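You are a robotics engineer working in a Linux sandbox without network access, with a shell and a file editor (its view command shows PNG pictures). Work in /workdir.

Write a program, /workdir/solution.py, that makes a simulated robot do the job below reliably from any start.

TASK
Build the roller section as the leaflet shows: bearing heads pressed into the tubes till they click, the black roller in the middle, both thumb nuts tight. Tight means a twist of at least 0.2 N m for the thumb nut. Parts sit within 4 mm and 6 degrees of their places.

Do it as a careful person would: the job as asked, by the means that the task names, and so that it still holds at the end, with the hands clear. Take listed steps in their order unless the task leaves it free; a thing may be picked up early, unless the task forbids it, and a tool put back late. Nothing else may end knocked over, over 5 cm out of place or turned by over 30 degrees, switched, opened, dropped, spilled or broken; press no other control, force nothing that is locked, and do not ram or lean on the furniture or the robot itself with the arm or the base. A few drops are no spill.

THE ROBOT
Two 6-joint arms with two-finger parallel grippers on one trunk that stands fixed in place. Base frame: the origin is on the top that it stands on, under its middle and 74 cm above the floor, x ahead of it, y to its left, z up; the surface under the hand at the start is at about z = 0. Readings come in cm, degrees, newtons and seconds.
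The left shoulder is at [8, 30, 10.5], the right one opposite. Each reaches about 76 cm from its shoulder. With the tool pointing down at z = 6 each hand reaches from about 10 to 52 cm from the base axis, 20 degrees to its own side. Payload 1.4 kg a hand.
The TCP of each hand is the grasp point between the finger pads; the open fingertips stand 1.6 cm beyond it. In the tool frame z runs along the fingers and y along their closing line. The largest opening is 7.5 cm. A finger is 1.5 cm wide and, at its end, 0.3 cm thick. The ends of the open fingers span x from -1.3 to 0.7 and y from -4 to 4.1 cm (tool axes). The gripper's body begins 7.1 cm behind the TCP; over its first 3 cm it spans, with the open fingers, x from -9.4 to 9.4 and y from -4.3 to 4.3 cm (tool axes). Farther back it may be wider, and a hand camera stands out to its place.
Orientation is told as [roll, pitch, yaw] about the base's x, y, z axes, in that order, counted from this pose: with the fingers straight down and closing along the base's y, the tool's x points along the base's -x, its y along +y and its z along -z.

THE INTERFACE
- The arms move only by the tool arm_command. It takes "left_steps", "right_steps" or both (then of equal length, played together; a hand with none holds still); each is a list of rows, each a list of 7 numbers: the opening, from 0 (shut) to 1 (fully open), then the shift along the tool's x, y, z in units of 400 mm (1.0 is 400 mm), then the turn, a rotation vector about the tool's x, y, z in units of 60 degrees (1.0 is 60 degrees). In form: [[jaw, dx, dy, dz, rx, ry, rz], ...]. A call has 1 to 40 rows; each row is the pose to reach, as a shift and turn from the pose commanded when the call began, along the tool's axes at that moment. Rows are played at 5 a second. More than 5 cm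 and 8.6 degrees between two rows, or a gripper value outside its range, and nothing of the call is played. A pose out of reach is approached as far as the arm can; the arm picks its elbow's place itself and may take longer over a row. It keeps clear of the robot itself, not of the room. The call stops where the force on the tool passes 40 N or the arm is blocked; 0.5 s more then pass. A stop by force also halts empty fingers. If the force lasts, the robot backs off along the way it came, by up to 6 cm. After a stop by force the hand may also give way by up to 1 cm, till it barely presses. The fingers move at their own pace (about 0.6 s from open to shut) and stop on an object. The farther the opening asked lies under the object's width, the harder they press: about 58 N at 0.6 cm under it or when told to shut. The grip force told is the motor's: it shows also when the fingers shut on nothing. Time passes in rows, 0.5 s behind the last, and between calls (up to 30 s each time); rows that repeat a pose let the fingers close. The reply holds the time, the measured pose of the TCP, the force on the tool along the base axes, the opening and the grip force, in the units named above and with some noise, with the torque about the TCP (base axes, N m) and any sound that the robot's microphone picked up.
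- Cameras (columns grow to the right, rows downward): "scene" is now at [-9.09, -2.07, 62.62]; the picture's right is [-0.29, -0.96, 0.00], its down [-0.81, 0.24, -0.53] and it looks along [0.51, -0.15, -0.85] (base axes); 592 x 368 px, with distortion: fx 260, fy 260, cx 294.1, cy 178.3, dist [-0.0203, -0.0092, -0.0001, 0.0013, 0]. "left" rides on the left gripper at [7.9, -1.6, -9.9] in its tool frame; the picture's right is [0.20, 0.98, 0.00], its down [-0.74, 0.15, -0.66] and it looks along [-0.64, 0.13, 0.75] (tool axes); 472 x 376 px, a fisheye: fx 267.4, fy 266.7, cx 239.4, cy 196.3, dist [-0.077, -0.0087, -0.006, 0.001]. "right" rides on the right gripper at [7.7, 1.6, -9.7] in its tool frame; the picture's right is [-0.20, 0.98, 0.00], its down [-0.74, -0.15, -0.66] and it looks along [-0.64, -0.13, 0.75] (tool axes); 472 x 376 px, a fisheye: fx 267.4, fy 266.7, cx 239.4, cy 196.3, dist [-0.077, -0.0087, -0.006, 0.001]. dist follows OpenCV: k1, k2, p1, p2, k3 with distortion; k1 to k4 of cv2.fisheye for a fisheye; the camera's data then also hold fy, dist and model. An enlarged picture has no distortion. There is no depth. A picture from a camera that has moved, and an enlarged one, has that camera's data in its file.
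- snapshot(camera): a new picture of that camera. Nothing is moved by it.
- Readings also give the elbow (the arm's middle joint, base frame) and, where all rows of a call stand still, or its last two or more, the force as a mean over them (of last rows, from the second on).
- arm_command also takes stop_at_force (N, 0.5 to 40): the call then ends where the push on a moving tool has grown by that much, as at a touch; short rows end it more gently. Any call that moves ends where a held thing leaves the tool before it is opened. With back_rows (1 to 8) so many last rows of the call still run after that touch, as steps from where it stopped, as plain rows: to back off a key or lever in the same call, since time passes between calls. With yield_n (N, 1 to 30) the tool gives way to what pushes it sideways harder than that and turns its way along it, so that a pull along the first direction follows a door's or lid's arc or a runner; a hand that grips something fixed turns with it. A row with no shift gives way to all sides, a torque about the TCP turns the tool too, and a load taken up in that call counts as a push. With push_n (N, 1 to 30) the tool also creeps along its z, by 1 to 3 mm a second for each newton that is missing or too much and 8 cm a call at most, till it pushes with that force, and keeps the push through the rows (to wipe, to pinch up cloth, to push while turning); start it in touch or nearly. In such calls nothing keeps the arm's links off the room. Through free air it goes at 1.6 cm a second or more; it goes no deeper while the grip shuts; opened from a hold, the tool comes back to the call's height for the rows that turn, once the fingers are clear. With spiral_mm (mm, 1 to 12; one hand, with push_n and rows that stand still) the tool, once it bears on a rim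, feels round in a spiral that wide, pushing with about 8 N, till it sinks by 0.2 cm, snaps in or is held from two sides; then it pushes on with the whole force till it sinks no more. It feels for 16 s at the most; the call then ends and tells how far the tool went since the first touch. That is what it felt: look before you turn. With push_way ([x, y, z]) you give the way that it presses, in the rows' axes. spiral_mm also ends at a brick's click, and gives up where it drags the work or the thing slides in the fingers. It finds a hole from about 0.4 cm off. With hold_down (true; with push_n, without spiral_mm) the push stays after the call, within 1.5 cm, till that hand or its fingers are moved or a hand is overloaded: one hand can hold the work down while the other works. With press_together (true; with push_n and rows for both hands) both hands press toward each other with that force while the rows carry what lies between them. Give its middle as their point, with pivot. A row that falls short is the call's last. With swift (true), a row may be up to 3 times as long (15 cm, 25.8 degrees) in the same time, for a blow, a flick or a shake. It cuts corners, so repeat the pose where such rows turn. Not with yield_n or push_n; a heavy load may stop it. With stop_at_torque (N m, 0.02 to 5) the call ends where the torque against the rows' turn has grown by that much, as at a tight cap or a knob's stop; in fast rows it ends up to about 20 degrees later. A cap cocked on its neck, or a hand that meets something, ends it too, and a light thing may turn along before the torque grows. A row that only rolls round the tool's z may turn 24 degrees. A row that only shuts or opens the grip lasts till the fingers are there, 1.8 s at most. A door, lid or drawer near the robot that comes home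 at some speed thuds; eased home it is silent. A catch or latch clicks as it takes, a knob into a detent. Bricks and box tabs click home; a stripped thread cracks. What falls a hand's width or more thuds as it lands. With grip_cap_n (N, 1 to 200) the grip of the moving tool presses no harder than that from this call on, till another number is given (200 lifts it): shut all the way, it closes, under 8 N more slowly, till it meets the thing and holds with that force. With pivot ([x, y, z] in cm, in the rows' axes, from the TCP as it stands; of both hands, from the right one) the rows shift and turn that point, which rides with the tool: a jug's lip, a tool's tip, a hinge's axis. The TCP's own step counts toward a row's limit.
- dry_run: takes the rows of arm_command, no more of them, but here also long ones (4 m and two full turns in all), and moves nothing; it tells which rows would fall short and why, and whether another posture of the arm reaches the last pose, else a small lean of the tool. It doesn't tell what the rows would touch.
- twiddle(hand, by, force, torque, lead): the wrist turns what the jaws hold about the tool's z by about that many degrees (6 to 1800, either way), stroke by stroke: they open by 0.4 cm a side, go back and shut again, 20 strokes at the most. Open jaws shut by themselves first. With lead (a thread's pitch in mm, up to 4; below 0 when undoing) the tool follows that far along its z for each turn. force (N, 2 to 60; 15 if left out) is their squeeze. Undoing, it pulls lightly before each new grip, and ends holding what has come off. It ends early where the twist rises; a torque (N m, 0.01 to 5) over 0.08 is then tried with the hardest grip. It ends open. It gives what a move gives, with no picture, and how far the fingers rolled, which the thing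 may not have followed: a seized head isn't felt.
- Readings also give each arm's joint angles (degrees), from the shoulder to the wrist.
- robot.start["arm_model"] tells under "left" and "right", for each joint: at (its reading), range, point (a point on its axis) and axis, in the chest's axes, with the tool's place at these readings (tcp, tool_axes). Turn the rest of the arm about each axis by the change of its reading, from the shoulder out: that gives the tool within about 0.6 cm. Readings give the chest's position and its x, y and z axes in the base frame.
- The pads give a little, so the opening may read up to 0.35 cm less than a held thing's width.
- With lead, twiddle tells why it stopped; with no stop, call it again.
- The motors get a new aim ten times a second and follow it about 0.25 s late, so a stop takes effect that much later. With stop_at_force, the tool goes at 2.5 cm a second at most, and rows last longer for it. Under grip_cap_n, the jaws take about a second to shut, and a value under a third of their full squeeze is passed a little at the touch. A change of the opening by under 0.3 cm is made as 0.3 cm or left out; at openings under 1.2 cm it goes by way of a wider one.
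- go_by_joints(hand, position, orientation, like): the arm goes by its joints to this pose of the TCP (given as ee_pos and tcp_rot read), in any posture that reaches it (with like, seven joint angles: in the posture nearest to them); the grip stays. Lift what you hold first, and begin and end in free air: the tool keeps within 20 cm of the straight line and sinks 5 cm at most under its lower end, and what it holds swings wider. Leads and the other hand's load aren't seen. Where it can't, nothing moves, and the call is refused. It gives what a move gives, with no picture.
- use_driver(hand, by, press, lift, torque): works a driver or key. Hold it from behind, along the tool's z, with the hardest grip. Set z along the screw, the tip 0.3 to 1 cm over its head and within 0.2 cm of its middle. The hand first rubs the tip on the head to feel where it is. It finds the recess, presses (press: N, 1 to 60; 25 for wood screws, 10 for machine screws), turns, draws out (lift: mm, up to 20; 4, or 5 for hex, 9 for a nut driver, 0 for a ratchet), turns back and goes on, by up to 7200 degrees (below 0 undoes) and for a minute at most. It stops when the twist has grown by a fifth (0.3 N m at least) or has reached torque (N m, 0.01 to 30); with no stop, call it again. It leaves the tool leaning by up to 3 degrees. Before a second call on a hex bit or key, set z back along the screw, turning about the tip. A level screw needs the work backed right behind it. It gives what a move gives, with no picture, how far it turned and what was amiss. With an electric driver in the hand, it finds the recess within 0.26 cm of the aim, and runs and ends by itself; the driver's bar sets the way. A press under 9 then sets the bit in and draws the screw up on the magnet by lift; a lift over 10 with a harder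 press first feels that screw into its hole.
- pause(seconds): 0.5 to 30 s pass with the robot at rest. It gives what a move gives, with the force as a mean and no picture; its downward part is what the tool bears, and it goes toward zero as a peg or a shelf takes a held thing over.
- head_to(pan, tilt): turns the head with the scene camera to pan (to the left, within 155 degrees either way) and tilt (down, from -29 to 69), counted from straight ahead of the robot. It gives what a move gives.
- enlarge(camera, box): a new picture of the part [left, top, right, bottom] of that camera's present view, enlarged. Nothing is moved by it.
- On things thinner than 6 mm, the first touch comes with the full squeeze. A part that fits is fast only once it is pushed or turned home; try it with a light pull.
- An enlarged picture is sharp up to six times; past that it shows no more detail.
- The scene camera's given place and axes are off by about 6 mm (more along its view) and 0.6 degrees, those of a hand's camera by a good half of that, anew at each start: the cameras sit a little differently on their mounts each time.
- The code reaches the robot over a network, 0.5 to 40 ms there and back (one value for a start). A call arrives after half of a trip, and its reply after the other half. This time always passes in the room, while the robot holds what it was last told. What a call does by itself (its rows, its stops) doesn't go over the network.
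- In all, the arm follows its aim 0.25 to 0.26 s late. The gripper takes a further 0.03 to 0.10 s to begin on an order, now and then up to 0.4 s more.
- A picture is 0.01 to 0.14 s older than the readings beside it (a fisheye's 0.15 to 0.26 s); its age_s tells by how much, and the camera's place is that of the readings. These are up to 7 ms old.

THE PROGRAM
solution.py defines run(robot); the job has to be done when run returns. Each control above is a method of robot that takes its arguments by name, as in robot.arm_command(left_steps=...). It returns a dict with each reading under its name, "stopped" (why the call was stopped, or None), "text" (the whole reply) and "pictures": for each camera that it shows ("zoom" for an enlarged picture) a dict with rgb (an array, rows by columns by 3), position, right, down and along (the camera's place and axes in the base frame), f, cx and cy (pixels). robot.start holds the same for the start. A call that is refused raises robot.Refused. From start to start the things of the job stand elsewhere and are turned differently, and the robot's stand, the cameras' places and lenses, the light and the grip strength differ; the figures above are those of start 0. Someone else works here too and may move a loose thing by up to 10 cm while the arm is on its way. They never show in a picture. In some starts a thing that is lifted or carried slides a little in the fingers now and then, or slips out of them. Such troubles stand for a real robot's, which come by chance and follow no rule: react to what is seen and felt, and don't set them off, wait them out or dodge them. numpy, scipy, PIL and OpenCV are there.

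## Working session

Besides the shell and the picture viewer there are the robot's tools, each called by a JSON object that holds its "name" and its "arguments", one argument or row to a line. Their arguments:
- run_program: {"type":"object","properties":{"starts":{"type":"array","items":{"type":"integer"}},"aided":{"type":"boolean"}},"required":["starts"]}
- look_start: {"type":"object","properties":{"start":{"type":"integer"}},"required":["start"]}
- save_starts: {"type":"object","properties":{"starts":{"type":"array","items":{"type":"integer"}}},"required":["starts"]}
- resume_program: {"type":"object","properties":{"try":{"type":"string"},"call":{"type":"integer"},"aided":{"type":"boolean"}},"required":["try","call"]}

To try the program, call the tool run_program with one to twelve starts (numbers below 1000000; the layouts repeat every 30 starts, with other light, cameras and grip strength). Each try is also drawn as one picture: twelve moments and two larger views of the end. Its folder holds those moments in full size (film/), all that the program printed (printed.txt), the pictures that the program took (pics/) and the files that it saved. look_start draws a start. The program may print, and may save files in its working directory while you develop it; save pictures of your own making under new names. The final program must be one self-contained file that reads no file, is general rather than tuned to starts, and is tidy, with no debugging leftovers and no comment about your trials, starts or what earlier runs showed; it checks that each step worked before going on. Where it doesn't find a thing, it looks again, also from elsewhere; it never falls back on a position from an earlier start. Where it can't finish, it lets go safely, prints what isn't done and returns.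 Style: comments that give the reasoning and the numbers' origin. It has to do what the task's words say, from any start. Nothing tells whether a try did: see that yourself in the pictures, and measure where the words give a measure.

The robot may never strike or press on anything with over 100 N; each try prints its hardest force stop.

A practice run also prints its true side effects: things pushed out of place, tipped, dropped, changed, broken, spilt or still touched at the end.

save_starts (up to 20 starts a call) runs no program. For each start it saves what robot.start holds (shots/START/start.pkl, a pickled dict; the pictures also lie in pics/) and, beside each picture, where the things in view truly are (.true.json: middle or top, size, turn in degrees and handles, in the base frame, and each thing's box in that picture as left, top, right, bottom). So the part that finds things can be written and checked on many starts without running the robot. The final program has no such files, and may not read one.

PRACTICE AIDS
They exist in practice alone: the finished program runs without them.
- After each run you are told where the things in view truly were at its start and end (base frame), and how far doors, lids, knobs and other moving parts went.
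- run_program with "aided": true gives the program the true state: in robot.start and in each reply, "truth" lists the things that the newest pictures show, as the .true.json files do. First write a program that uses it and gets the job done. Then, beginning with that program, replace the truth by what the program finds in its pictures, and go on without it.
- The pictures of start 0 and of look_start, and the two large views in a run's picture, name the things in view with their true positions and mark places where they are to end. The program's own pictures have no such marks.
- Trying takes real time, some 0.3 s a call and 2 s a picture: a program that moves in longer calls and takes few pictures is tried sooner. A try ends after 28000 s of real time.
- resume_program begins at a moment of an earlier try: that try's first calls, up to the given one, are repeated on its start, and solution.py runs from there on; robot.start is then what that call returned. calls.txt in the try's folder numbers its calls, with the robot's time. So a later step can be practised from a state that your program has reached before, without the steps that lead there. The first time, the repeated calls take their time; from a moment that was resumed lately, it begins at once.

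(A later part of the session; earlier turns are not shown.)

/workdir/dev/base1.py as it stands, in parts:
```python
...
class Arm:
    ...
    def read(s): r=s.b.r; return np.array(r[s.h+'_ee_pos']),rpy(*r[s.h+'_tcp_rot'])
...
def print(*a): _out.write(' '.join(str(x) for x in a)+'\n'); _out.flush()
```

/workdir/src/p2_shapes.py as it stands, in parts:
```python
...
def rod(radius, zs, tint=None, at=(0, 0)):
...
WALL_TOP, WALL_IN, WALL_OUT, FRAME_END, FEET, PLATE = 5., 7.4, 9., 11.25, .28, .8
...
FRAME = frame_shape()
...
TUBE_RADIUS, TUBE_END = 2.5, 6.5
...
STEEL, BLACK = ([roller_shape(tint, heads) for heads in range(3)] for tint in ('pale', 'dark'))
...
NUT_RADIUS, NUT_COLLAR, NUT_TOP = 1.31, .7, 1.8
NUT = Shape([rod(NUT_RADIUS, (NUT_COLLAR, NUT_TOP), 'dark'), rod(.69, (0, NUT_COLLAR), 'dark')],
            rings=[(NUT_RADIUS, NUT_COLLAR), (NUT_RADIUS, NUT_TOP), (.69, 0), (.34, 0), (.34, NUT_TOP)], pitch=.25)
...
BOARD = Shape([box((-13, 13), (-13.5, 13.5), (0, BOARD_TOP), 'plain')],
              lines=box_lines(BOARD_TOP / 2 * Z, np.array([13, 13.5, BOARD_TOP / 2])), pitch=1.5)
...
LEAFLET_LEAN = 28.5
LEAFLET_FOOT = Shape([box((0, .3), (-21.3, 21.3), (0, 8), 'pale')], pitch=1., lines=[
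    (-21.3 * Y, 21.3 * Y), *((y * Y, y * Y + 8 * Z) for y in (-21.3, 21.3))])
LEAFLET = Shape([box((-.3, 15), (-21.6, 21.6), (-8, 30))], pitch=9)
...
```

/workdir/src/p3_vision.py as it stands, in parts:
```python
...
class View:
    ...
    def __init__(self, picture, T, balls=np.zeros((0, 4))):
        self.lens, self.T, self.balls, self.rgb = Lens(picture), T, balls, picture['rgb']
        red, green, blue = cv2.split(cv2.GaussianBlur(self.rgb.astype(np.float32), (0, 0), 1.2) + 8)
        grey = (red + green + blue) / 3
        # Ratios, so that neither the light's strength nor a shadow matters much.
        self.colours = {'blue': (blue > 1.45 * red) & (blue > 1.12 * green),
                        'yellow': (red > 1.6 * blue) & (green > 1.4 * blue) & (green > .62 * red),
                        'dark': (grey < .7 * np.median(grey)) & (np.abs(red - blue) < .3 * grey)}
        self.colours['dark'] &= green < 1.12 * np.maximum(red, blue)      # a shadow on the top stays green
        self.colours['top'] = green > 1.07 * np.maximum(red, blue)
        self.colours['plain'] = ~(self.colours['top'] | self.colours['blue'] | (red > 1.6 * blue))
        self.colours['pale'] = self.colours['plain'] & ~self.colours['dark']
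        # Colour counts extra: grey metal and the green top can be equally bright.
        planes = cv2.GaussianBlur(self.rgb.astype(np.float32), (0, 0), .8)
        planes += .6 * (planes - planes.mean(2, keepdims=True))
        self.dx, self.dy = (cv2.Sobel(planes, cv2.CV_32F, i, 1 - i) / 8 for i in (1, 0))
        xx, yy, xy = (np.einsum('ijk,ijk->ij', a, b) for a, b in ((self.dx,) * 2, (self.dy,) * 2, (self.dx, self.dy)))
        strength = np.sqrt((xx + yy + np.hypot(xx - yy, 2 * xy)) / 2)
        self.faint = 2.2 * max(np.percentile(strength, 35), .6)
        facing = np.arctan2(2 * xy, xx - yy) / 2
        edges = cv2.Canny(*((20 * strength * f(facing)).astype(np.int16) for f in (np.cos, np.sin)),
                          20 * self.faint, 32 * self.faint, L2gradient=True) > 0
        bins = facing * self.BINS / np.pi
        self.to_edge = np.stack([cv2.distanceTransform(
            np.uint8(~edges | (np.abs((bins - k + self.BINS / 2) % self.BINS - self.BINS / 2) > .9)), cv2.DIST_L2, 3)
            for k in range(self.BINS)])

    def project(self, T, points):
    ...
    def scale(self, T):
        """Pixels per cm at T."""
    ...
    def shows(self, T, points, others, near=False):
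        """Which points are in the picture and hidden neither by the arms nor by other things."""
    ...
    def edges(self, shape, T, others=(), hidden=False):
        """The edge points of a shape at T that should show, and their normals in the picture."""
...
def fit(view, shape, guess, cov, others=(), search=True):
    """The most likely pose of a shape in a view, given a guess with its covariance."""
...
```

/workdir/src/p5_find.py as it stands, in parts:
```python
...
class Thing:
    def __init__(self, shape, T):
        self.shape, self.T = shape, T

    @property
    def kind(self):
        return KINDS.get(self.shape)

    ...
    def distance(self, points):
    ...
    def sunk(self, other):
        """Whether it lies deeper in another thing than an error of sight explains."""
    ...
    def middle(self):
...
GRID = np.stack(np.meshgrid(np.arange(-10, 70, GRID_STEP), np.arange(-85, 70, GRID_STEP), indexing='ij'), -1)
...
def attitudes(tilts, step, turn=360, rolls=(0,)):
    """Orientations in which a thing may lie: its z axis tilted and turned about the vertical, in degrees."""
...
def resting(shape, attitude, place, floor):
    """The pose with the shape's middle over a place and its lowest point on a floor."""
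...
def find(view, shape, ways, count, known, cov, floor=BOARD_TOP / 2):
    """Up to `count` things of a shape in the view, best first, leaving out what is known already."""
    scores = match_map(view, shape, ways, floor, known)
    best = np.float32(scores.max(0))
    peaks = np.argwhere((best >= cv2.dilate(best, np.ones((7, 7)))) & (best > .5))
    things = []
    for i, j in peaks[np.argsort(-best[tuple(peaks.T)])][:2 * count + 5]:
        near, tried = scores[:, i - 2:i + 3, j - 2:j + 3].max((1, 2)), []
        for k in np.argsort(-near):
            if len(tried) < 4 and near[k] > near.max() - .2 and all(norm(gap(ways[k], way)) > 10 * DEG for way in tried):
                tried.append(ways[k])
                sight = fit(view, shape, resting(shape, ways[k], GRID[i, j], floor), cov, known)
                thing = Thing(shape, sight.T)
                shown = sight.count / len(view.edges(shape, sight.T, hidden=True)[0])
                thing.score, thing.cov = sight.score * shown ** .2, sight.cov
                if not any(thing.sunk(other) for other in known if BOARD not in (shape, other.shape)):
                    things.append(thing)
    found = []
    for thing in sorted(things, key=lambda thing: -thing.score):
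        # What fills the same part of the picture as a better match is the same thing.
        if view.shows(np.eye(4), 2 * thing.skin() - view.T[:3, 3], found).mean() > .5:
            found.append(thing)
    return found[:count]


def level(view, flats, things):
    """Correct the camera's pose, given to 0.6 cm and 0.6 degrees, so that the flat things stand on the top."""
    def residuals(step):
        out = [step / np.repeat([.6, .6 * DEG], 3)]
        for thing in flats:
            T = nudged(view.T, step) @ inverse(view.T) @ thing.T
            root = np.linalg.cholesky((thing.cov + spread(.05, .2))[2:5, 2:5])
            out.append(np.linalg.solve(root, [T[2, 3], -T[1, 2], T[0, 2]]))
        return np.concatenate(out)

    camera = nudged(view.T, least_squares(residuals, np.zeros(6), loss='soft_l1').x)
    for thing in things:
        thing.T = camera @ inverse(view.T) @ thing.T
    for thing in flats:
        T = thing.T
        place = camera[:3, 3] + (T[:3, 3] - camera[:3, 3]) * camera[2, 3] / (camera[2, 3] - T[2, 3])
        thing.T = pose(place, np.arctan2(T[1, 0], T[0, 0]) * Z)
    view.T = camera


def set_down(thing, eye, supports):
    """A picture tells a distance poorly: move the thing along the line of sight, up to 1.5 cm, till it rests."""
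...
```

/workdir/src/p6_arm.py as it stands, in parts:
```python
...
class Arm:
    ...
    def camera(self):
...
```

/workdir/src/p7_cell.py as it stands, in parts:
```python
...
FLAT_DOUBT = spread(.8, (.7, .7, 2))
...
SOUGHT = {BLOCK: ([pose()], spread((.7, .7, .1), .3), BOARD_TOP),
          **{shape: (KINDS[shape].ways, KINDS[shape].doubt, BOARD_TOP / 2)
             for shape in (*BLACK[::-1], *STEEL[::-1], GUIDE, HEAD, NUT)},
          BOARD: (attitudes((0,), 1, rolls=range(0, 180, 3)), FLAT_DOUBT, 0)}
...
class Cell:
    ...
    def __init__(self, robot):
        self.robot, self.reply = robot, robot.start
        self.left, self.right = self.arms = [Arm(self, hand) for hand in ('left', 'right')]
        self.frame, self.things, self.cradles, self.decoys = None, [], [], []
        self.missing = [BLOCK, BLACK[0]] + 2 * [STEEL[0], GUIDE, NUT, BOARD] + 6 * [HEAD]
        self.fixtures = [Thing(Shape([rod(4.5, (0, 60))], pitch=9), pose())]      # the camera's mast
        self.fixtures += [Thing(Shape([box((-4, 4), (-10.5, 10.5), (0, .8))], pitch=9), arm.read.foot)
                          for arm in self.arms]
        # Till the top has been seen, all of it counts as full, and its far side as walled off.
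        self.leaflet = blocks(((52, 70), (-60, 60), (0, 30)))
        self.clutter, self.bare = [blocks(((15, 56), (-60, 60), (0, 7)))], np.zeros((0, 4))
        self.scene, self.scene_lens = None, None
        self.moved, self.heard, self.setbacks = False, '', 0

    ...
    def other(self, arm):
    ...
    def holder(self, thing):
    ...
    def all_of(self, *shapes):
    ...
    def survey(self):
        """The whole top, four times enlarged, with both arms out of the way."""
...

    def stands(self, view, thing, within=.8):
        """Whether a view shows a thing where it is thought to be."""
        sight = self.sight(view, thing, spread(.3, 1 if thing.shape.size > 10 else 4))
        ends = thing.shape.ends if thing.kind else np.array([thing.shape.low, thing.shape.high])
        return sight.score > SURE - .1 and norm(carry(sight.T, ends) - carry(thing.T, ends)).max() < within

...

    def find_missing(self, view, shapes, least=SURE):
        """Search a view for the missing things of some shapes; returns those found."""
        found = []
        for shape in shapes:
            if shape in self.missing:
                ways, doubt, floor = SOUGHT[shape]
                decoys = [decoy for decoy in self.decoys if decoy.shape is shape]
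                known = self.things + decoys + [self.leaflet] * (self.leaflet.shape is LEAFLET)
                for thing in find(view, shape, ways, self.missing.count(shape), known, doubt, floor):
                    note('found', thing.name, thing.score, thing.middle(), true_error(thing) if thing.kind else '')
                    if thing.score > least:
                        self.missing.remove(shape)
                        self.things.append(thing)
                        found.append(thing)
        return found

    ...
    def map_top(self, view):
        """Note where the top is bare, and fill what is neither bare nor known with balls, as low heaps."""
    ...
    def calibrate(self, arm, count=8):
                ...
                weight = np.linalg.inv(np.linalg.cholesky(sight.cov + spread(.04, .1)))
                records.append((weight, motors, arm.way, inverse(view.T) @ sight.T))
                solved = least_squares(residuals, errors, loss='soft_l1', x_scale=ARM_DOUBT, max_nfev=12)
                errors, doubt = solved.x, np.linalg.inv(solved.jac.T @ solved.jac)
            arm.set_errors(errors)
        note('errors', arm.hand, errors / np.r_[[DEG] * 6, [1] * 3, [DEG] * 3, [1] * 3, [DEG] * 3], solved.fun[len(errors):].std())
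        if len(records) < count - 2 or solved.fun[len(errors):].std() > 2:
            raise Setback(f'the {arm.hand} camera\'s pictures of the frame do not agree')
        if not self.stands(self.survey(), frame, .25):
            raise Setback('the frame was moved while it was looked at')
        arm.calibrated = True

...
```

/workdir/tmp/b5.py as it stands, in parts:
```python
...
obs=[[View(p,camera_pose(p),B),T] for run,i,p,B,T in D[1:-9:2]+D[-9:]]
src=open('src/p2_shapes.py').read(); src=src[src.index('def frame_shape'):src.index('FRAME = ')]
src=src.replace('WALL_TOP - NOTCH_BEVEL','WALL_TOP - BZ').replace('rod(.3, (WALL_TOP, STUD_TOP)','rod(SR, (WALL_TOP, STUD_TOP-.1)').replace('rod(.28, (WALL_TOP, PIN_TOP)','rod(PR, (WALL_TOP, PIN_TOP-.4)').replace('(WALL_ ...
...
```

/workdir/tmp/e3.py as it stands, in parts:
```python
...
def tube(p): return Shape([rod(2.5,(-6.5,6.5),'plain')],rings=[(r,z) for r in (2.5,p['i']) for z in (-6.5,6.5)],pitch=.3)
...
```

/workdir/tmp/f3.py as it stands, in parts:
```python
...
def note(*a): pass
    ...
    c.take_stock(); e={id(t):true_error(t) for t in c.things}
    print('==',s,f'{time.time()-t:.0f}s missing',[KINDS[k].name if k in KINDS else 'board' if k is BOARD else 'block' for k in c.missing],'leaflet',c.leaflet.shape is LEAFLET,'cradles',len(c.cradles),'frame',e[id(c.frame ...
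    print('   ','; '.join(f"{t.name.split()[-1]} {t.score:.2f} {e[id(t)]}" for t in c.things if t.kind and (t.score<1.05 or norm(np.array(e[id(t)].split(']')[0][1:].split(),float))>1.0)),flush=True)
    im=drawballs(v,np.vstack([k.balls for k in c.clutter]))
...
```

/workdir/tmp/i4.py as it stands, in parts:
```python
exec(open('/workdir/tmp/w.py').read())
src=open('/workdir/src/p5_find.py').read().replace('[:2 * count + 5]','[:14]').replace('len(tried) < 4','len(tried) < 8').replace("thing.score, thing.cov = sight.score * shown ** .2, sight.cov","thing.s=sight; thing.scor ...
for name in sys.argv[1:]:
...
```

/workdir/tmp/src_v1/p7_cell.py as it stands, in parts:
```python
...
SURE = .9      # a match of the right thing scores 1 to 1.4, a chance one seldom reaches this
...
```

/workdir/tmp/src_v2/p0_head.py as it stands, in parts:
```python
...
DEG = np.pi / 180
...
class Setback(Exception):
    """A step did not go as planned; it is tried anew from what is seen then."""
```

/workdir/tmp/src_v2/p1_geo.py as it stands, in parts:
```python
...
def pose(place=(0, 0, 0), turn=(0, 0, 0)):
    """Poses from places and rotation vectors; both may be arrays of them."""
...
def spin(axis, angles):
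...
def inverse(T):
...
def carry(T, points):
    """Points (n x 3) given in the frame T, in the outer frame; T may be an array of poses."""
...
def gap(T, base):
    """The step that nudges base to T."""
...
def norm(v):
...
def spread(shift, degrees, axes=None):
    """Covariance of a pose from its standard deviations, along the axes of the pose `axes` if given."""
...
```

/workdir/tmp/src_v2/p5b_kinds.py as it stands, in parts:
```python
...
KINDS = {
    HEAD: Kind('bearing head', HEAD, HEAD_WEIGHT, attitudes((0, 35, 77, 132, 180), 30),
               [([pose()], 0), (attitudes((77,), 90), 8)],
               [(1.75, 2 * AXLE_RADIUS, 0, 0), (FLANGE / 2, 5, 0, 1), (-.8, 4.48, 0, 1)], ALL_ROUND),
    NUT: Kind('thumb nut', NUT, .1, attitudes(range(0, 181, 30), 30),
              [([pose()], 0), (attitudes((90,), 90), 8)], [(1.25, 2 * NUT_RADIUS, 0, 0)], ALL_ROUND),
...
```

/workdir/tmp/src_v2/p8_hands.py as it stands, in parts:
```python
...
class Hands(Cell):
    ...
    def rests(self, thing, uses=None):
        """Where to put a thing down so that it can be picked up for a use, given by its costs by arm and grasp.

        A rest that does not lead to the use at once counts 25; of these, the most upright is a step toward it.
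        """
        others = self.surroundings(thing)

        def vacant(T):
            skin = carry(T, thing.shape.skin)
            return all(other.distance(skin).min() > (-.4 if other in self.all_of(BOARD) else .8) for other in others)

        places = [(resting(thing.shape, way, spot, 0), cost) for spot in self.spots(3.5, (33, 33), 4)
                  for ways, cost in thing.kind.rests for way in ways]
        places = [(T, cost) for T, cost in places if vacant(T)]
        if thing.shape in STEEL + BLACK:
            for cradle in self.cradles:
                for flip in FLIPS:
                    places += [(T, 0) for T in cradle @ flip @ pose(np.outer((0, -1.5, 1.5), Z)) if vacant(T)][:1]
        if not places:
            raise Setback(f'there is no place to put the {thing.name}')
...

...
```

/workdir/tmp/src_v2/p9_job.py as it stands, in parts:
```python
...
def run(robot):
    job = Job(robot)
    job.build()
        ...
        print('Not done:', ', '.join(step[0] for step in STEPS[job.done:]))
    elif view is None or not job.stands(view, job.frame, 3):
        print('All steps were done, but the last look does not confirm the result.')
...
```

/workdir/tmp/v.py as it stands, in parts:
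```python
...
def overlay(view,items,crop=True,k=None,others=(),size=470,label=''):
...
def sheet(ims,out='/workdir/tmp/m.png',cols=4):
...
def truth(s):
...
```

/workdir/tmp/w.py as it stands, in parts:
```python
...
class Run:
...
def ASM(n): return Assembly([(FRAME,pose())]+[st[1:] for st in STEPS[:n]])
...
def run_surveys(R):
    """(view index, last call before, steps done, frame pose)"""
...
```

```bash
cd /workdir && python - <<'E'
def sub(f,a,b,n=1):
    s=open(f).read(); assert s.count(a)==n,(f,a,s.count(a)); open(f,'w').write(s.replace(a,b))
s=open('src/p5_find.py').read()
a=s.index("    for i, j in peaks["); b=s.index("    found = []\n")
s=s[:a]+'''    for rank, (i, j) in enumerate(peaks[np.argsort(-best[tuple(peaks.T)])][:2 * count + 5]):
        near, tried, top = scores[:, i - 2:i + 3, j - 2:j + 3].max((1, 2)), [], 0
        for k in np.argsort(-near):
            # The map tells little of how a small thing lies, so at the best places many ways are tried.
            enough = len(tried) >= (30 if rank < count and top < SURE + .15 else 4)
            if not enough and near[k] > near.max() - .25 and all(norm(gap(ways[k], way)) > 10 * DEG for way in tried):
                tried.append(ways[k])
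                sight = fit(view, shape, resting(shape, ways[k], GRID[i, j], floor), cov, known)
                thing = Thing(shape, sight.T)
                shown = sight.count / len(view.edges(shape, sight.T, hidden=True)[0])
                thing.score, thing.cov = (sight.score - .5 * (sight.edges - sight.weakest)) * shown ** .2, sight.cov
                thing.s = sight
                if not any(thing.sunk(other) for other in known if BOARD not in (shape, other.shape)):
                    things.append(thing)
                    top = max(top, thing.score)
'''+s[b:]
a=s.index("    for thing in flats:\n        T = thing.T\n"); b=s.index("    view.T = camera\n")
s=s[:a]+'''    for thing in flats:
        thing.T = laid_flat(thing.T, camera[:3, 3])
'''+s[b:]
s=s.replace('''def level(view''','''def laid_flat(T, eye):
    """A pose moved along the line of sight onto the top, and made level."""
    return pose(eye + (T[:3, 3] - eye) * eye[2] / (eye[2] - T[2, 3]), np.arctan2(T[1, 0], T[0, 0]) * Z)


def level(view''')
s=s.replace('''        self.shape, self.T = shape, T

    @property
    def kind''','''        self.shape, self.T = shape, T
        self.cradles = []       # of a board: where tubes can lie on it, in its own frame

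    @property
    def kind''')
open('src/p5_find.py','w').write(s)

s=open('src/p7_cell.py').read()
a=s.index("    def stands(self"); b=s.index("    def find_missing(")
s=s[:a]+'''    def drift(self, view, thing):
        """How far across the line of sight a survey has a thing from its known pose; infinite if it is not there.

        The frame and the boards stand on the top, which tells their distance; so their poses are corrected.
        """
        flat = thing is self.frame or thing.shape is BOARD
        sight = self.sight(view, thing, spread(.3, 1 if thing.shape.size > 10 else 4))
        if sight.edges < .55 if flat else sight.score < SURE - .1:      # the long edges alone make up half
            return np.inf
        ends = np.array([thing.shape.low, thing.shape.high]) if flat else thing.shape.ends
        drift = norm(view.project(sight.T, ends) - view.project(thing.T, ends)).max() / view.scale(thing.T)
        if flat and drift > .2:
            thing.T = laid_flat(sight.T, view.T[:3, 3])
        return drift

    def lose(self, thing):
        self.things.remove(thing)
        self.missing.append(thing.shape)

    def take_stock(self):
        """See in a survey whether all is where it is thought to be, and look for what is not."""
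        view, first = self.survey(), self.frame is None
        if first or np.isinf(self.drift(view, self.frame)):
            self.find_frame(view)
        if first:
            leaning = [spin(Z, yaw * DEG) @ spin(Y, LEAFLET_LEAN * DEG) for yaw in range(-15, 16, 2)]
            for foot in find(view, LEAFLET_FOOT, leaning, 1, self.things, spread((1, 1, .15), (.3, .5, 2)), 0):
                self.leaflet = Thing(LEAFLET, foot.T) if foot.score > SURE - .2 else self.leaflet
        for thing in list(self.things):
            in_view = not self.holder(thing) and view.shows(thing.T, thing.shape.skin, []).mean() > .7
            if thing is not self.frame and in_view and self.drift(view, thing) > (9 if thing.shape is BOARD else .8):
                self.lose(thing)
        found = self.find_missing(view, SOUGHT)
        if first:
            level(view, [self.frame] + self.all_of(BOARD), self.things + [self.leaflet])
            self.scene = view.T
        for thing in [self.frame] + self.all_of(BOARD):
            thing.T = laid_flat(thing.T, view.T[:3, 3])
        for thing in found:
            if thing.kind:
                set_down(thing, view.T[:3, 3], self.all_of(BOARD))
            if thing.shape in STEEL + BLACK:
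                self.note_cradle(thing)
        if not any(arm.held for arm in self.arms):      # a loaded hand hides some of the top
            self.map_top(view)

    def note_cradle(self, tube):
        """A tube that lies level on a board has not rolled off, so it lies in a cradle."""
        for board in self.all_of(BOARD):
            T = inverse(board.T) @ tube.T
            if (abs(T[2, 2]) < .1 and board.distance(tube.T[None, :3, 3] - TUBE_RADIUS * Z)[0] ** 2 < .5 ** 2
                    and all(norm(T[:3, 3] - cradle[:3, 3]) > 4 for cradle in board.cradles)):
                board.cradles.append(T)

    def find_frame(self, view):
        """Its x axis is to point away from the left arm; once it holds parts, they tell its ends apart."""
        shape = self.frame.shape if self.frame else FRAME
        found = find(view, shape, attitudes((0,), 1, rolls=range(0, 180 if shape is FRAME else 360, 3)), 1, [], FLAT_DOUBT, FEET)
        if not found or found[0].score < SURE - .1:
            raise Setback('the frame is not in sight')
        if shape is FRAME and found[0].T[:3, 0] @ (1, -.3, 0) < 0:
            found[0].T = found[0].T @ spin(Z, np.pi)
        self.things = found + [thing for thing in self.things if thing is not self.frame]
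        self.frame = found[0]
        note('frame', self.frame.score, self.frame.T[:3, 3], self.frame.T[:3, 0])

'''+s[b:]
open('src/p7_cell.py','w').write(s)
sub('src/p7_cell.py','self.frame, self.things, self.cradles, self.decoys = None, [], [], []','self.frame, self.things, self.decoys = None, [], []')
sub('src/p7_cell.py','if not self.stands(self.survey(), frame, .25):','if self.drift(self.survey(), frame) > .25:')
sub('src/p8_hands.py','''            for cradle in self.cradles:
''','''            for cradle in [board.T @ T for board in self.all_of(BOARD) for T in board.cradles]:
''')
sub('src/p9_job.py','not job.stands(view, job.frame, 3)','np.isinf(job.drift(view, job.frame))')
sub('tmp/f3.py',"len(c.cradles)","[len(b.cradles) for b in c.all_of(BOARD)]")
sub('tmp/f3.py',"""if t.kind and (t.score<1.05 or""","""if t.kind and (t.score<1.5 or""")
sub('tmp/f3.py',"""{t.score:.2f} {e[id(t)]}""","""{t.score:.2f}/{t.s.edges-t.s.weakest:.2f} {e[id(t)] if norm(np.array(e[id(t)].split(']')[0][1:].split(),float))>1.0 or 't0/' not in e[id(t)] and 't90/' not in e[id(t)] else ''}""")
sub('tmp/f3.py',"""'frame',e[id(c.frame)]""","""'frame',round(c.frame.score,2),e[id(c.frame)]""")
E
(OMP_NUM_THREADS=1 python tmp/f3.py a 027_start0 027_start2 027_start5 027_start18 > tmp/a.txt 2>&1 &  OMP_NUM_THREADS=1 python tmp/f3.py b 027_start8 027_start13 027_start17 027_start14 > tmp/b.txt 2>&1; wait); cat tmp/a.txt tmp/b.txt
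```

```text
== 0 42s missing [] leaflet True cradles [3, 0] frame 1.13 [ 0.3 -0.1  0.1] t0/0 boards [(np.float64(1.2), [42.8, 27.7]), (np.float64(1.25), [37.6, 19.8]), (np.float64(1.12), [37.6, -35.6])]
    tube 1.32/0.06 ; tube 1.26/0.08 ; tube 1.24/0.08 ; guide 1.32/0.11 ; guide 1.28/0.17 [ 0.1 -0.3 -0. ] t10/86; head 1.19/0.03 ; head 1.17/0.03 ; head 1.17/0.03 ; head 1.16/0.02 ; head 1.15/0.03 ; head 1.12/0.02 ; nut 1.28/0.03 ; nut 0.90/0.09 [-0.9 -1.   2.1] t57/58
== 2 44s missing [] leaflet True cradles [0, 3] frame 1.12 [0.2 0.2 0.1] t0/0 boards [(np.float64(1.18), [43.1, 27.9]), (np.float64(1.18), [38.0, -35.4]), (np.float64(1.11), [37.5, 20.4])]
    tube 1.34/0.04 ; tube 1.25/0.08 ; tube 1.22/0.09 ; guide 1.32/0.10 ; guide 1.28/0.16 ; head 1.19/0.03 ; head 1.19/0.02 ; head 1.17/0.05 ; head 1.17/0.03 ; head 1.15/0.03 ; head 1.15/0.03 ; nut 1.19/0.08 ; nut 1.01/0.13 [-0.2  0.3  0. ] t180/179
== 5 41s missing [] leaflet True cradles [3, 0] frame 1.07 [0.3 0.2 0.1] t0/0 boards [(np.float64(1.27), [42.2, 27.6]), (np.float64(1.21), [37.7, 20.2]), (np.float64(1.18), [37.4, -35.8])]
    tube 1.33/0.04 ; tube 1.26/0.03 ; tube 1.26/0.08 ; guide 1.32/0.11 ; guide 1.32/0.12 ; head 1.19/0.05 ; head 1.18/0.07 ; head 1.17/0.03 ; head 1.16/0.06 ; head 1.15/0.03 ; head 1.14/0.04 ; nut 1.20/0.08 ; nut 1.09/0.06 [-0.1 -0.1  0.8] t19/20
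== 18 41s missing ['thumb nut'] leaflet True cradles [0, 3] frame 1.14 [-0.3  0.1  0.1] t0/0 boards [(np.float64(1.07), [43.0, 37.7]), (np.float64(1.07), [37.4, -25.4]), (np.float64(1.06), [37.1, 29.7])]
    tube 1.26/0.07 ; tube 1.15/0.11 ; tube 1.12/0.08 ; guide 1.35/0.07 ; guide 1.31/0.13 ; head 1.32/0.02 [-0.1  0.  -0. ] t33/32; head 1.21/0.05 ; head 1.19/0.03 ; head 1.19/0.02 ; head 1.18/0.02 ; head 1.15/0.07 ; nut 1.17/0.07 
== 8 37s missing [] leaflet True cradles [3, 0] frame 1.11 [-0.1  0.   0.1] t0/0 boards [(np.float64(1.23), [39.0, 22.1]), (np.float64(1.21), [33.6, 14.6]), (np.float64(1.17), [32.3, -40.5])]
    tube 1.23/0.03 ; tube 1.16/0.02 ; tube 1.16/0.03 [ 3.9 -1.5 -1.5] t90/89; guide 1.33/0.07 [-0.3  0.1  0.1] t10/87; guide 1.33/0.10 ; head 1.20/0.02 ; head 1.20/0.01 ; head 1.20/0.05 [-0.2 -0.   0. ] t35/35; head 1.20/0.04 ; head 1.18/0.02 ; head 1.18/0.01 ; nut 1.20/0.04 ; nut 1.12/0.06 
== 13 41s missing [] leaflet True cradles [0, 3] frame 1.23 [0.4 0.2 0.1] t0/0 boards [(np.float64(1.29), [37.0, 29.0]), (np.float64(1.19), [31.6, -35.7]), (np.float64(1.13), [32.4, 21.6])]
    tube 1.34/0.05 ; tube 1.21/0.09 ; tube 1.18/0.09 ; guide 1.35/0.07 ; guide 1.35/0.08 ; head 1.21/0.04 ; head 1.19/0.03 ; head 1.18/0.04 ; head 1.18/0.03 ; head 1.16/0.02 ; head 1.11/0.03 ; nut 1.31/0.04 ; nut 1.31/0.06 
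== 17 41s missing [] leaflet True cradles [3, 0] frame 1.09 [-0.1 -0.   0.1] t0/0 boards [(np.float64(1.27), [42.3, 41.7]), (np.float64(1.23), [37.3, 34.5]), (np.float64(1.12), [36.9, -21.0])]
    tube 1.21/0.09 ; tube 1.17/0.11 ; tube 1.11/0.13 ; guide 1.34/0.08 ; guide 1.23/0.19 ; head 1.23/0.03 ; head 1.20/0.05 ; head 1.19/0.04 ; head 1.18/0.02 ; head 1.17/0.03 ; head 1.16/0.02 ; nut 1.23/0.04 ; nut 1.05/0.09 [-0.2  0.   0. ] t48/48
== 14 38s missing [] leaflet True cradles [3, 0] frame 1.2 [ 0.4 -0.3  0.1] t0/0 boards [(np.float64(1.21), [42.8, 23.0]), (np.float64(1.34), [37.9, 15.0]), (np.float64(1.24), [37.8, -40.9])]
    tube 1.32/0.04 ; tube 1.14/0.14 ; tube 1.11/0.12 ; guide 1.33/0.10 ; guide 1.33/0.06 [ 0.3 -0.4  0.1] t10/87; head 1.19/0.04 ; head 1.18/0.03 ; head 1.18/0.07 ; head 1.16/0.03 ; head 1.15/0.02 ; head 1.14/0.03 ; nut 1.17/0.09 ; nut 1.10/0.06 [ 0.5 -0.3  0. ] t64/67
```

```bash
cd /workdir && grep "found thumb" runs/027_start18/out.txt runs/027_start0/out.txt| head; cat > tmp/i6.py <<'E'
exec(open('/workdir/tmp/w.py').read())
ims=[]
for name in ('027_start0','027_start18','027_start17','027_start2'):
    R=Run(name); v=R.view(0); t=max([t for t in truth(R.start) if 'nut' in t['name']],key=lambda t:t['tilt']); print(t); p=np.array(t['centre'])
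    ways=KINDS[NUT].ways; F=sorted((fit(v,NUT,resting(NUT,w,p,p[2]-1),KINDS[NUT].doubt) for w in ways),key=lambda s:-s.score-.5*(s.weakest-s.edges))
    for f in F[:2]: print('   ',f.edges,f.weakest,f.colour,f.T[:3,2],carry(f.T,NUT.middle[None])[0]-p); ims.append(overlay(v,[(NUT,f.T)],size=250))
    v.rgb=v.rgb.copy(); r=v.rgb.copy(); v.rgb[v.colours['dark']]=(255,0,255); ims.append(overlay(v,[(NUT,F[0].T)],size=250)); v.rgb=np.uint8(np.clip(r*2.5,0,255)); ims.append(overlay(v,[(NUT,F[0].T)],size=250))
sheet(ims)
E
OMP_NUM_THREADS=1 python tmp/i6.py
```

```text
runs/027_start18/out.txt:[14|11] found thumb nut 1.20 [29.96 34.09  2.19] err[-0.54 -0.41  0.09] t0
runs/027_start18/out.txt:[14|11] found thumb nut 1.12 [ 23.54 -36.52   1.57] err[ -6.96 -71.02  -0.53] t0
runs/027_start0/out.txt:[14|11] found thumb nut 1.30 [30.31 24.05  1.71] err[ 0.21 -0.45 -0.39] t0
runs/027_start0/out.txt:[14|11] found thumb nut 1.07 [28.02 32.63  2.51] err[-0.88 -1.37  1.31] t57
{'name': 'thumb nut', 'centre': [28.9, 34.0, 1.2], 'size': [2.7, 2.7, 1.8], 'yaw': -170.0, 'tilt': 57, 'foot_top_z': [-0.7, 3.1]}
    0.6355440809912566 0.5957030759895531 0.5454545454545454 [-0.02  0.85  0.53] [-0.31 -0.86  0.37]
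    0.6258327381945415 0.5896093900190285 0.5227272727272727 [-0.02  0.85  0.53] [-0.34 -0.89  0.43]
{'name': 'thumb nut', 'centre': [23.4, 41.2, 1.1], 'size': [2.7, 2.7, 1.8], 'yaw': 175.0, 'tilt': 17, 'foot_top_z': [-0.2, 2.4]}
    0.8014160318923312 0.7391350895689227 0.21621621621621623 [-0.32  0.01  0.95] [-0.34 -0.1  -0.43]
    0.7793772284082672 0.7183695660837643 0.21621621621621623 [-0.31  0.01  0.95] [-0.43 -0.2  -0.29]
{'name': 'thumb nut', 'centre': [22.8, 46.4, 1.1], 'size': [2.7, 2.7, 1.8], 'yaw': 109.0, 'tilt': 48, 'foot_top_z': [-0.7, 2.9]}
    0.7556347607356575 0.6823042059707923 0.7567567567567568 [-0.75 -0.11  0.65] [-0.01 -0.17 -1.03]
    0.7383575579677298 0.6583340481404535 0.7567567567567568 [-0.74 -0.08  0.67] [-0.14 -0.38 -0.81]
{'name': 'thumb nut', 'centre': [40.6, 37.9, 0.9], 'size': [2.7, 2.7, 1.8], 'yaw': 106.0, 'tilt': 180, 'foot_top_z': [0.0, 1.8]}
    0.7416914678255137 0.6038905250726487 0.7142857142857143 [ 0.02  0.01 -1.  ] [ 0.43  0.12 -0.83]
    0.7555337696965762 0.6252553955365409 0.673469387755102 [ 0.03  0.02 -1.  ] [ 0.31  0.02 -0.67]
```

View /workdir/tmp/m.png

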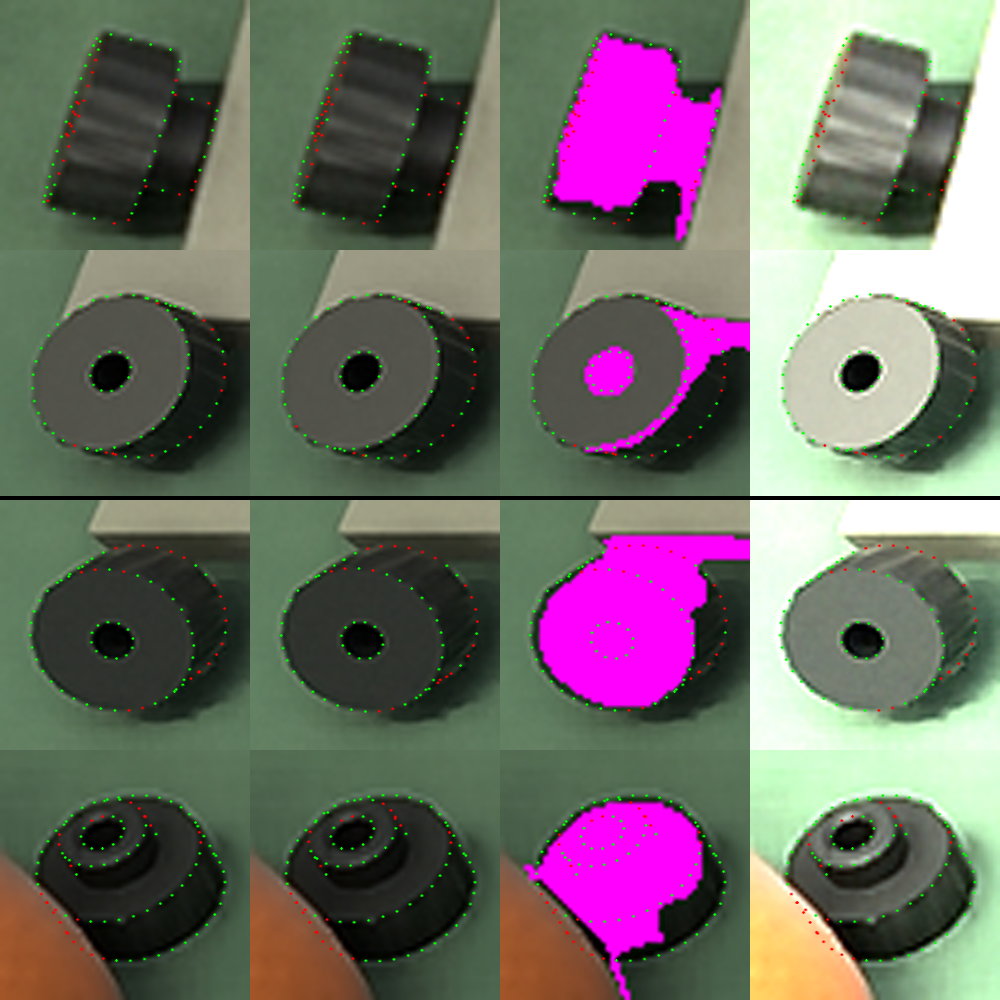

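```bash
cd /workdir && python - <<'E'
def sub(f,a,b,n=1):
    s=open(f).read(); assert s.count(a)==n,(f,a,s.count(a)); open(f,'w').write(s.replace(a,b))
s=open('src/p3_vision.py').read()
a=s.index("        # Ratios, so that"); b=s.index("        # Colour counts extra")
s=s[:a]+'''        # Ratios, so that neither the light's strength nor a shadow matters much.
        light, greenness, untinted = grey / np.median(grey), green / np.maximum(red, blue), np.abs(red - blue) < .3 * grey
        self.colours = {'blue': (blue > 1.45 * red) & (blue > 1.12 * green),
                        'yellow': (red > 1.6 * blue) & (green > 1.4 * blue) & (green > .62 * red),
                        'top': greenness > 1.07, 'dark': (light < .7) & untinted,
                        # Blackened steel may glint or mirror the top; unlike a shadow on the top it is hardly green.
                        'dim': untinted & ((light < .9) & (greenness < 1.12) | (light < .4))}
        self.colours['plain'] = ~(self.colours['top'] | self.colours['blue'] | (red > 1.6 * blue))
        self.colours['pale'] = self.colours['plain'] & ~self.colours['dark']
'''+s[b:]
open('src/p3_vision.py','w').write(s)
sub('src/p2_shapes.py',"(NUT_COLLAR, NUT_TOP), 'dark'), rod(.69, (0, NUT_COLLAR), 'dark')]","(NUT_COLLAR, NUT_TOP), 'dim'), rod(.69, (0, NUT_COLLAR), 'dim')]")
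E
sed -i "s/v.colours\['dark'\]/v.colours['dim']/" tmp/i6.py
(OMP_NUM_THREADS=1 python tmp/f3.py a 027_start0 027_start2 027_start5 027_start18 > tmp/a.txt 2>&1 &  OMP_NUM_THREADS=1 python tmp/f3.py b 027_start8 027_start13 027_start17 027_start14 > tmp/b.txt 2>&1; wait); cat tmp/a.txt tmp/b.txt | sed -e 's/boards.*//' -e 's/tube.*; nut\(.*\); nut/nut\1; nut/'
cat > tmp/i4.py <<'E'
exec(open('/workdir/tmp/w.py').read())
for name in sys.argv[1:]:
    R=Run(name); seen=set(); TR=[np.array(t['centre']) for t in truth(R.start) if 'nut' in t['name']]
    for i,n,d,T in run_surveys(R)[1:]:
        if (d in seen or d not in (2,5)) and not (R.start==17 and 1160<n<1200): continue
        seen.add(d); v=R.view(i); sh=ASM(d) if d else FRAME
        s=max((fit(v,sh,T,spread(.5,1)) for _ in range(2)),key=lambda s:s.score); t=time.time()
        F=find(v,NUT,KINDS[NUT].ways,4,[Thing(sh,s.T)],KINDS[NUT].doubt)
        print(name,d,f'{time.time()-t:.0f}s',' '.join(f"{'T' if min(norm(f.middle()[:2]-p[:2]) for p in TR)<2.2 else 'f'}{f.score:.2f}({f.s.edges:.2f},{f.s.weakest:.2f},{f.s.colour:.1f}){f.middle()[:2].round().astype(int)}" for f in F),flush=True)
E
(OMP_NUM_THREADS=1 python tmp/i4.py 027_start0 027_start2 027_start5 > tmp/a.txt 2>&1 &  OMP_NUM_THREADS=1 python tmp/i4.py 027_start8 027_start13 027_start17 > tmp/b.txt 2>&1; wait); cat tmp/a.txt tmp/b.txt
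```

```text
== 0 42s missing [] leaflet True cradles [3, 0] frame 1.13 [ 0.3 -0.1  0.1] t0/0 
    nut 1.28/0.03 ; nut 0.99/0.09 [-0.7 -0.9  1.9] t57/58
== 2 43s missing [] leaflet True cradles [0, 3] frame 1.12 [0.2 0.2 0.1] t0/0 
    nut 1.19/0.08 ; nut 1.07/0.13 [-0.2  0.3  0. ] t180/179
== 5 42s missing [] leaflet True cradles [3, 0] frame 1.07 [0.3 0.2 0.1] t0/0 
    nut 1.20/0.08 ; nut 1.10/0.08 [-0.1 -0.1  0.8] t19/19
== 18 40s missing [] leaflet True cradles [0, 3] frame 1.14 [-0.3  0.5  0.1] t0/0 
    nut 1.17/0.06 [-0.3  0.8 -0. ] t17/18; nut 1.17/0.07 
== 8 38s missing [] leaflet True cradles [3, 0] frame 1.11 [-0.1  0.   0.1] t0/0 
    nut 1.20/0.04 ; nut 1.12/0.06 
== 13 41s missing [] leaflet True cradles [0, 3] frame 1.23 [0.4 0.2 0.1] t0/0 
    nut 1.32/0.04 ; nut 1.31/0.06 
== 17 43s missing [] leaflet True cradles [3, 0] frame 1.09 [-0.1 -0.   0.1] t0/0 
    nut 1.23/0.04 ; nut 1.08/0.07 [-0.2  0.   0. ] t48/48
== 14 41s missing [] leaflet True cradles [3, 0] frame 1.2 [ 0.4 -0.3  0.1] t0/0 
    nut 1.17/0.09 ; nut 1.08/0.05 [ 0.5 -0.4 -0. ] t64/63
027_start0 2 7s T1.28(0.91,0.85,1.0)[31 25] T1.01(0.64,0.60,0.8)[28 33] f0.75(0.41,0.37,0.7)[48 51] f0.72(0.34,0.30,0.8)[48 53]
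027_start2 2 7s T1.29(0.91,0.87,1.0)[33 26] T1.09(0.76,0.62,0.8)[40 38] f0.86(0.48,0.44,0.8)[ 39 -26] f0.84(0.47,0.41,0.8)[ 40 -34]
027_start2 5 7s T1.24(0.86,0.82,1.0)[33 26] T1.10(0.77,0.64,0.8)[40 38] f0.90(0.55,0.52,0.8)[29 -3] f0.87(0.67,0.27,0.9)[28 -3]
027_start5 2 7s T1.25(0.88,0.82,1.0)[31 25] T1.13(0.76,0.69,0.9)[30 34] f0.82(0.60,0.53,0.5)[46  9] f0.79(0.41,0.37,0.9)[45 29]
027_start5 5 7s T1.23(0.86,0.80,1.0)[31 25] T1.13(0.76,0.69,0.9)[30 34] f0.81(0.43,0.39,0.9)[45 29] f0.80(0.48,0.36,0.9)[28  0]
027_start8 2 6s T1.21(0.82,0.79,1.0)[22 25] T1.18(0.80,0.76,1.0)[36 22] f0.89(0.54,0.49,0.8)[ 33 -26] f0.87(0.86,0.19,1.0)[ 37 -19]
027_start8 5 7s T1.21(0.82,0.80,1.0)[22 25] T1.12(0.75,0.70,1.0)[36 22] f0.91(0.76,0.50,0.8)[28 -7] f0.81(0.64,0.18,0.8)[21 -7]
027_start13 2 6s T1.29(0.92,0.87,1.0)[25 26] T1.29(0.93,0.85,1.0)[28 32] f0.83(0.72,0.14,1.0)[39 14] f0.82(0.43,0.41,0.8)[40 10]
027_start13 5 7s T1.31(0.94,0.88,1.0)[25 26] T1.28(0.92,0.84,1.0)[28 32] f0.93(0.61,0.46,1.0)[ 44 -10] f0.88(0.64,0.40,1.0)[43 -3]
027_start17 2 8s T1.20(0.83,0.77,1.0)[30 40] T1.15(0.78,0.73,1.0)[22 46] f0.87(0.65,0.50,0.8)[43  2] f0.78(0.61,0.54,0.4)[ 30 -11]
027_start17 5 8s T1.20(0.82,0.77,1.0)[30 40] T1.16(0.78,0.74,1.0)[22 46] f0.84(0.68,0.20,1.0)[ 27 -64] f0.82(0.64,0.20,1.0)[ 27 -64]
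027_start17 6 9s T1.14(0.84,0.63,0.9)[24 46] f0.86(0.61,0.48,0.6)[46 43] f0.79(0.77,0.08,0.9)[28 14] f0.78(0.51,0.32,0.9)[28 15]
027_start17 6 9s T1.17(0.85,0.68,0.9)[24 46] f0.84(0.61,0.47,0.6)[46 43] f0.83(0.66,0.19,1.0)[ 27 -64] f0.78(0.64,0.13,1.0)[ 27 -64]
```

```bash
cd /workdir && sed -n 913,1028p runs/027_start17/out.txt | cut -c1-170 | awk 'NR<62'; grep -h "descent thumb\|touch" runs/027_start{2,5,8,13}/out.txt | cut -c1-100
```

```text
[1226|2411] pick left thumb nut [24.34 46.71  1.14] 4.48 5.01 [-0.64  0.    2.02] [ 0.64  0.   -0.77]
[1229|2445]   sight thumb nut 0.91 0.95 89 [ 0.01 -0.01  0.05] 1.43 err[-0.16  0.09  0.11] t47
[1231|2449]    settle 0.65 [ 0.22  0.6  -0.06]
[1232|2450]    settle 0.60 [ 0.19  0.57 -0.05]
[1233|2451]    settle 0.58 [ 0.17  0.55 -0.04]
[1234|2452]    settle 0.56 [ 0.21  0.52 -0.01]
[1235|2453]   took thumb nut 2.55 2.62 [ 0.12 -0.64  0.16]
[1238|2457]   sight thumb nut 0.92 0.30 70 [-0.18 -0.55  0.41] 1.87 err[-0.17  0.07  0.16] t45
[1238|2457] hover left thumb nut 4.03 [40.61  0.23  8.1 ] [-0.  0.  1.] [ 0.49 -0.37 -0.79]
[1241|2464]   sight thumb nut 0.82 0.85 70 [ 0.21 -0.15 -0.1 ] 0.55 err[ 0.22 -0.12 -0.11] t1
[1241|2464]   sight frame 0.57 0.77 264 [-0.09 -0.1   0.13] 0.25 err[-0.14  0.11  0.47] t0
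[1242|2469]    settle 0.70 [ 0.38  0.57 -0.09]
[1243|2470]    settle 0.68 [ 0.45  0.5  -0.  ]
[1244|2471]    settle 0.68 [0.47 0.47 0.01]
[1245|2472]    settle 0.46 [0.35 0.27 0.07]
[1246|2472]    settle 0.19 [0.17 0.1  0.04]
[1247|2473]    settle 0.19 [0.15 0.12 0.  ]
[1248|2474]    settle 0.21 [ 0.15  0.18 -0.03]
[1250|2475]   sight thumb nut 0.83 1.00 71 [-0.11 -0.    0.  ] 2.34 err[ 0.19 -0.07 -0.05] t2
[1250|2475]   sight frame 0.57 0.81 263 [0.03 0.05 0.06] 0.16 err[-0.04  0.27  0.39] t0
[1250|2475]    settle 0.39 [ 0.2   0.25 -0.1 ]
[1251|2479]    settle 0.26 [0.13 0.19 0.07]
[1252|2480]    settle 0.26 [0.14 0.21 0.06]
[1253|2481]    settle 0.24 [0.15 0.18 0.07]
[1254|2482]    settle 0.21 [0.13 0.17 0.05]
[1255|2482]    settle 0.18 [0.13 0.16 0.04]
[1256|2483]    settle 0.30 [0.19 0.26 0.02]
[1259|2488]   sight thumb nut 0.90 0.46 68 [-0.14  0.12  0.07] 0.59 err[0.06 0.02 0.02] t0
[1259|2488]   descent thumb nut [-0.16 -0.49 -0.14] [-1.2, 0.4, 3.4]
[1259|2488]   touch 8.05
[1262|2493]   sight thumb nut 0.82 0.95 71 [ 0.19 -0.13 -0.08] 0.98 err[ 0.29 -0.13  0.08] t0
[1262|2493]   sight frame 0.52 0.80 245 [-0.19  0.01  0.29] 0.39 err[-0.22  0.24  0.62] t0
[1262|2493]    settle 0.40 [-0.32  0.1  -0.09]
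[1263|2496]    settle 0.12 [-0.05 -0.05  0.04]
[1264|2497]    settle 0.07 [0.04 0.05 0.05]
[1265|2498]    settle 0.10 [0.08 0.07 0.06]
[1266|2499]    settle 0.09 [0.07 0.06 0.05]
[1267|2500]    settle 0.09 [0.05 0.08 0.02]
[1268|2501]    settle 0.14 [0.1  0.11 0.03]
[1271|2506]   sight thumb nut 0.91 0.53 68 [-0.19  0.14  0.08] 0.99 err[ 0.02  0.01 -0.  ] t1
[1271|2506]   descent thumb nut [-0.01 -0.47  0.32] [-1.4, -0.6, 5.0]
[1271|2506]   touch 8.73
[1274|2510]   sight thumb nut 0.84 0.84 70 [ 0.21 -0.16 -0.1 ] 0.69 err[ 0.29 -0.12  0.03] t0
[1274|2510]   sight frame 0.66 0.71 240 [-0.46  0.22  0.59] 1.74 err[-0.38  0.48  0.93] t0
[1275|2515]    settle 0.35 [ 0.17  0.28 -0.31]
[1276|2516]    settle 0.15 [ 0.11  0.09 -0.21]
[1277|2517]    settle 0.17 [0.12 0.15 0.  ]
[1278|2518]    settle 0.39 [0.26 0.31 0.  ]
[1279|2519]    settle 0.18 [0.12 0.15 0.  ]
[1280|2520]    settle 0.18 [ 0.13  0.15 -0.01]
[1281|2521]    settle 0.18 [ 0.13  0.15 -0.01]
[1283|2522]   sight thumb nut 0.84 0.95 69 [-0.07  0.04  0.03] 0.30 err[ 0.15 -0.08  0.03] t2
[1283|2522]   sight frame 0.58 0.83 314 [-0.05  0.07  0.25] 0.35 err[-0.08  0.29  0.58] t0
[1284|2526]    settle 0.16 [ 0.03  0.12 -0.25]
[1285|2527]    settle 0.08 [ 0.02 -0.04 -0.05]
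[1286|2528]    settle 0.06 [-0.01  0.02 -0.13]
[1288|2529]   sight thumb nut 0.79 1.00 71 [ 0.04 -0.02 -0.02] 0.20 err[ 0.24 -0.12  0.04] t1
[1288|2529]   sight frame 0.55 0.77 305 [-0.11 -0.13  0.18] 0.25 err[-0.16  0.08  0.52] t0
[1288|2529]    settle 0.27 [-0.17 -0.19 -0.2 ]
[1289|2532]    settle 0.05 [-0.03  0.   -0.08]
[1292|2537]   sight thumb nut 0.85 0.68 69 [-0.2   0.15  0.09] 0.58 err[0.02 0.08 0.02] t1
[688|1270]   descent thumb nut [0.44 0.25 0.52] [-1.2, -0.4, 5.7]
[688|1270]   touch 8.76
[700|1287]   descent thumb nut [ 0.17  0.1  -0.17] [-1.8, -0.7, 3.9]
[700|1287]   touch 8.08
[938|1712]   descent thumb nut [-0.01  0.08  0.56] [1.1, 1.5, 3.5]
[938|1712]   touch 8.70
[949|1727]   descent thumb nut [ 0.1  -0.01  0.1 ] [1.1, 1.8, 0.4]
[949|1727]   touch 8.24
[787|1405]   descent thumb nut [-0.21 -0.2   0.63] [0.0, -1.9, 1.4]
[787|1405]   touch 8.63
[803|1428]   descent thumb nut [ 0.02 -0.03  0.14] [1.3, -1.2, 1.0]
[803|1428]   touch 8.14
[1055|1896]   descent thumb nut [0.27 0.31 0.63] [-1.4, 0.0, 4.7]
[1055|1896]   touch 8.60
[1063|1909]   descent thumb nut [-0.06  0.05 -0.14] [-1.3, -0.4, 3.9]
[1063|1909]   touch 7.90
[747|1407]   descent thumb nut [0.01 0.19 0.55] [-0.2, -0.9, 7.8]
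[747|1407]   touch 8.65
[761|1427]   descent thumb nut [ 0.09 -0.02 -0.03] [1.5, -1.9, 2.4]
[761|1427]   touch 8.03
[972|1833]   descent thumb nut [-0.11 -0.05  0.46] [-1.0, 1.1, 8.5]
[972|1833]   touch 8.70
[987|1854]   descent thumb nut [-0.24  0.03  0.49] [-0.5, 0.6, 9.4]
[987|1854]   touch 8.74
[995|1866]   descent thumb nut [0.02 0.05 0.  ] [-0.4, -0.5, 0.3]
[995|1866]   touch 8.34
[801|1385]   descent thumb nut [-0.13  0.13  0.73] [1.2, -1.9, 0.7]
[801|1385]   touch 8.63
[822|1413]   descent thumb nut [0.01 0.   0.28] [2.1, -2.6, 0.6]
[822|1413]   touch 8.23
[1028|1769]   descent thumb nut [ 0.15 -0.08  0.63] [2.6, -1.5, 2.3]
[1028|1769]   touch 8.94
[1058|1808]   descent thumb nut [ 0.16 -0.02  0.29] [2.3, -2.1, 0.7]
[1058|1808]   touch 8.63
[1079|1837]   descent thumb nut [0.08 0.06 0.07] [2.9, -2.3, 1.1]
[1079|1837]   touch 8.35
```

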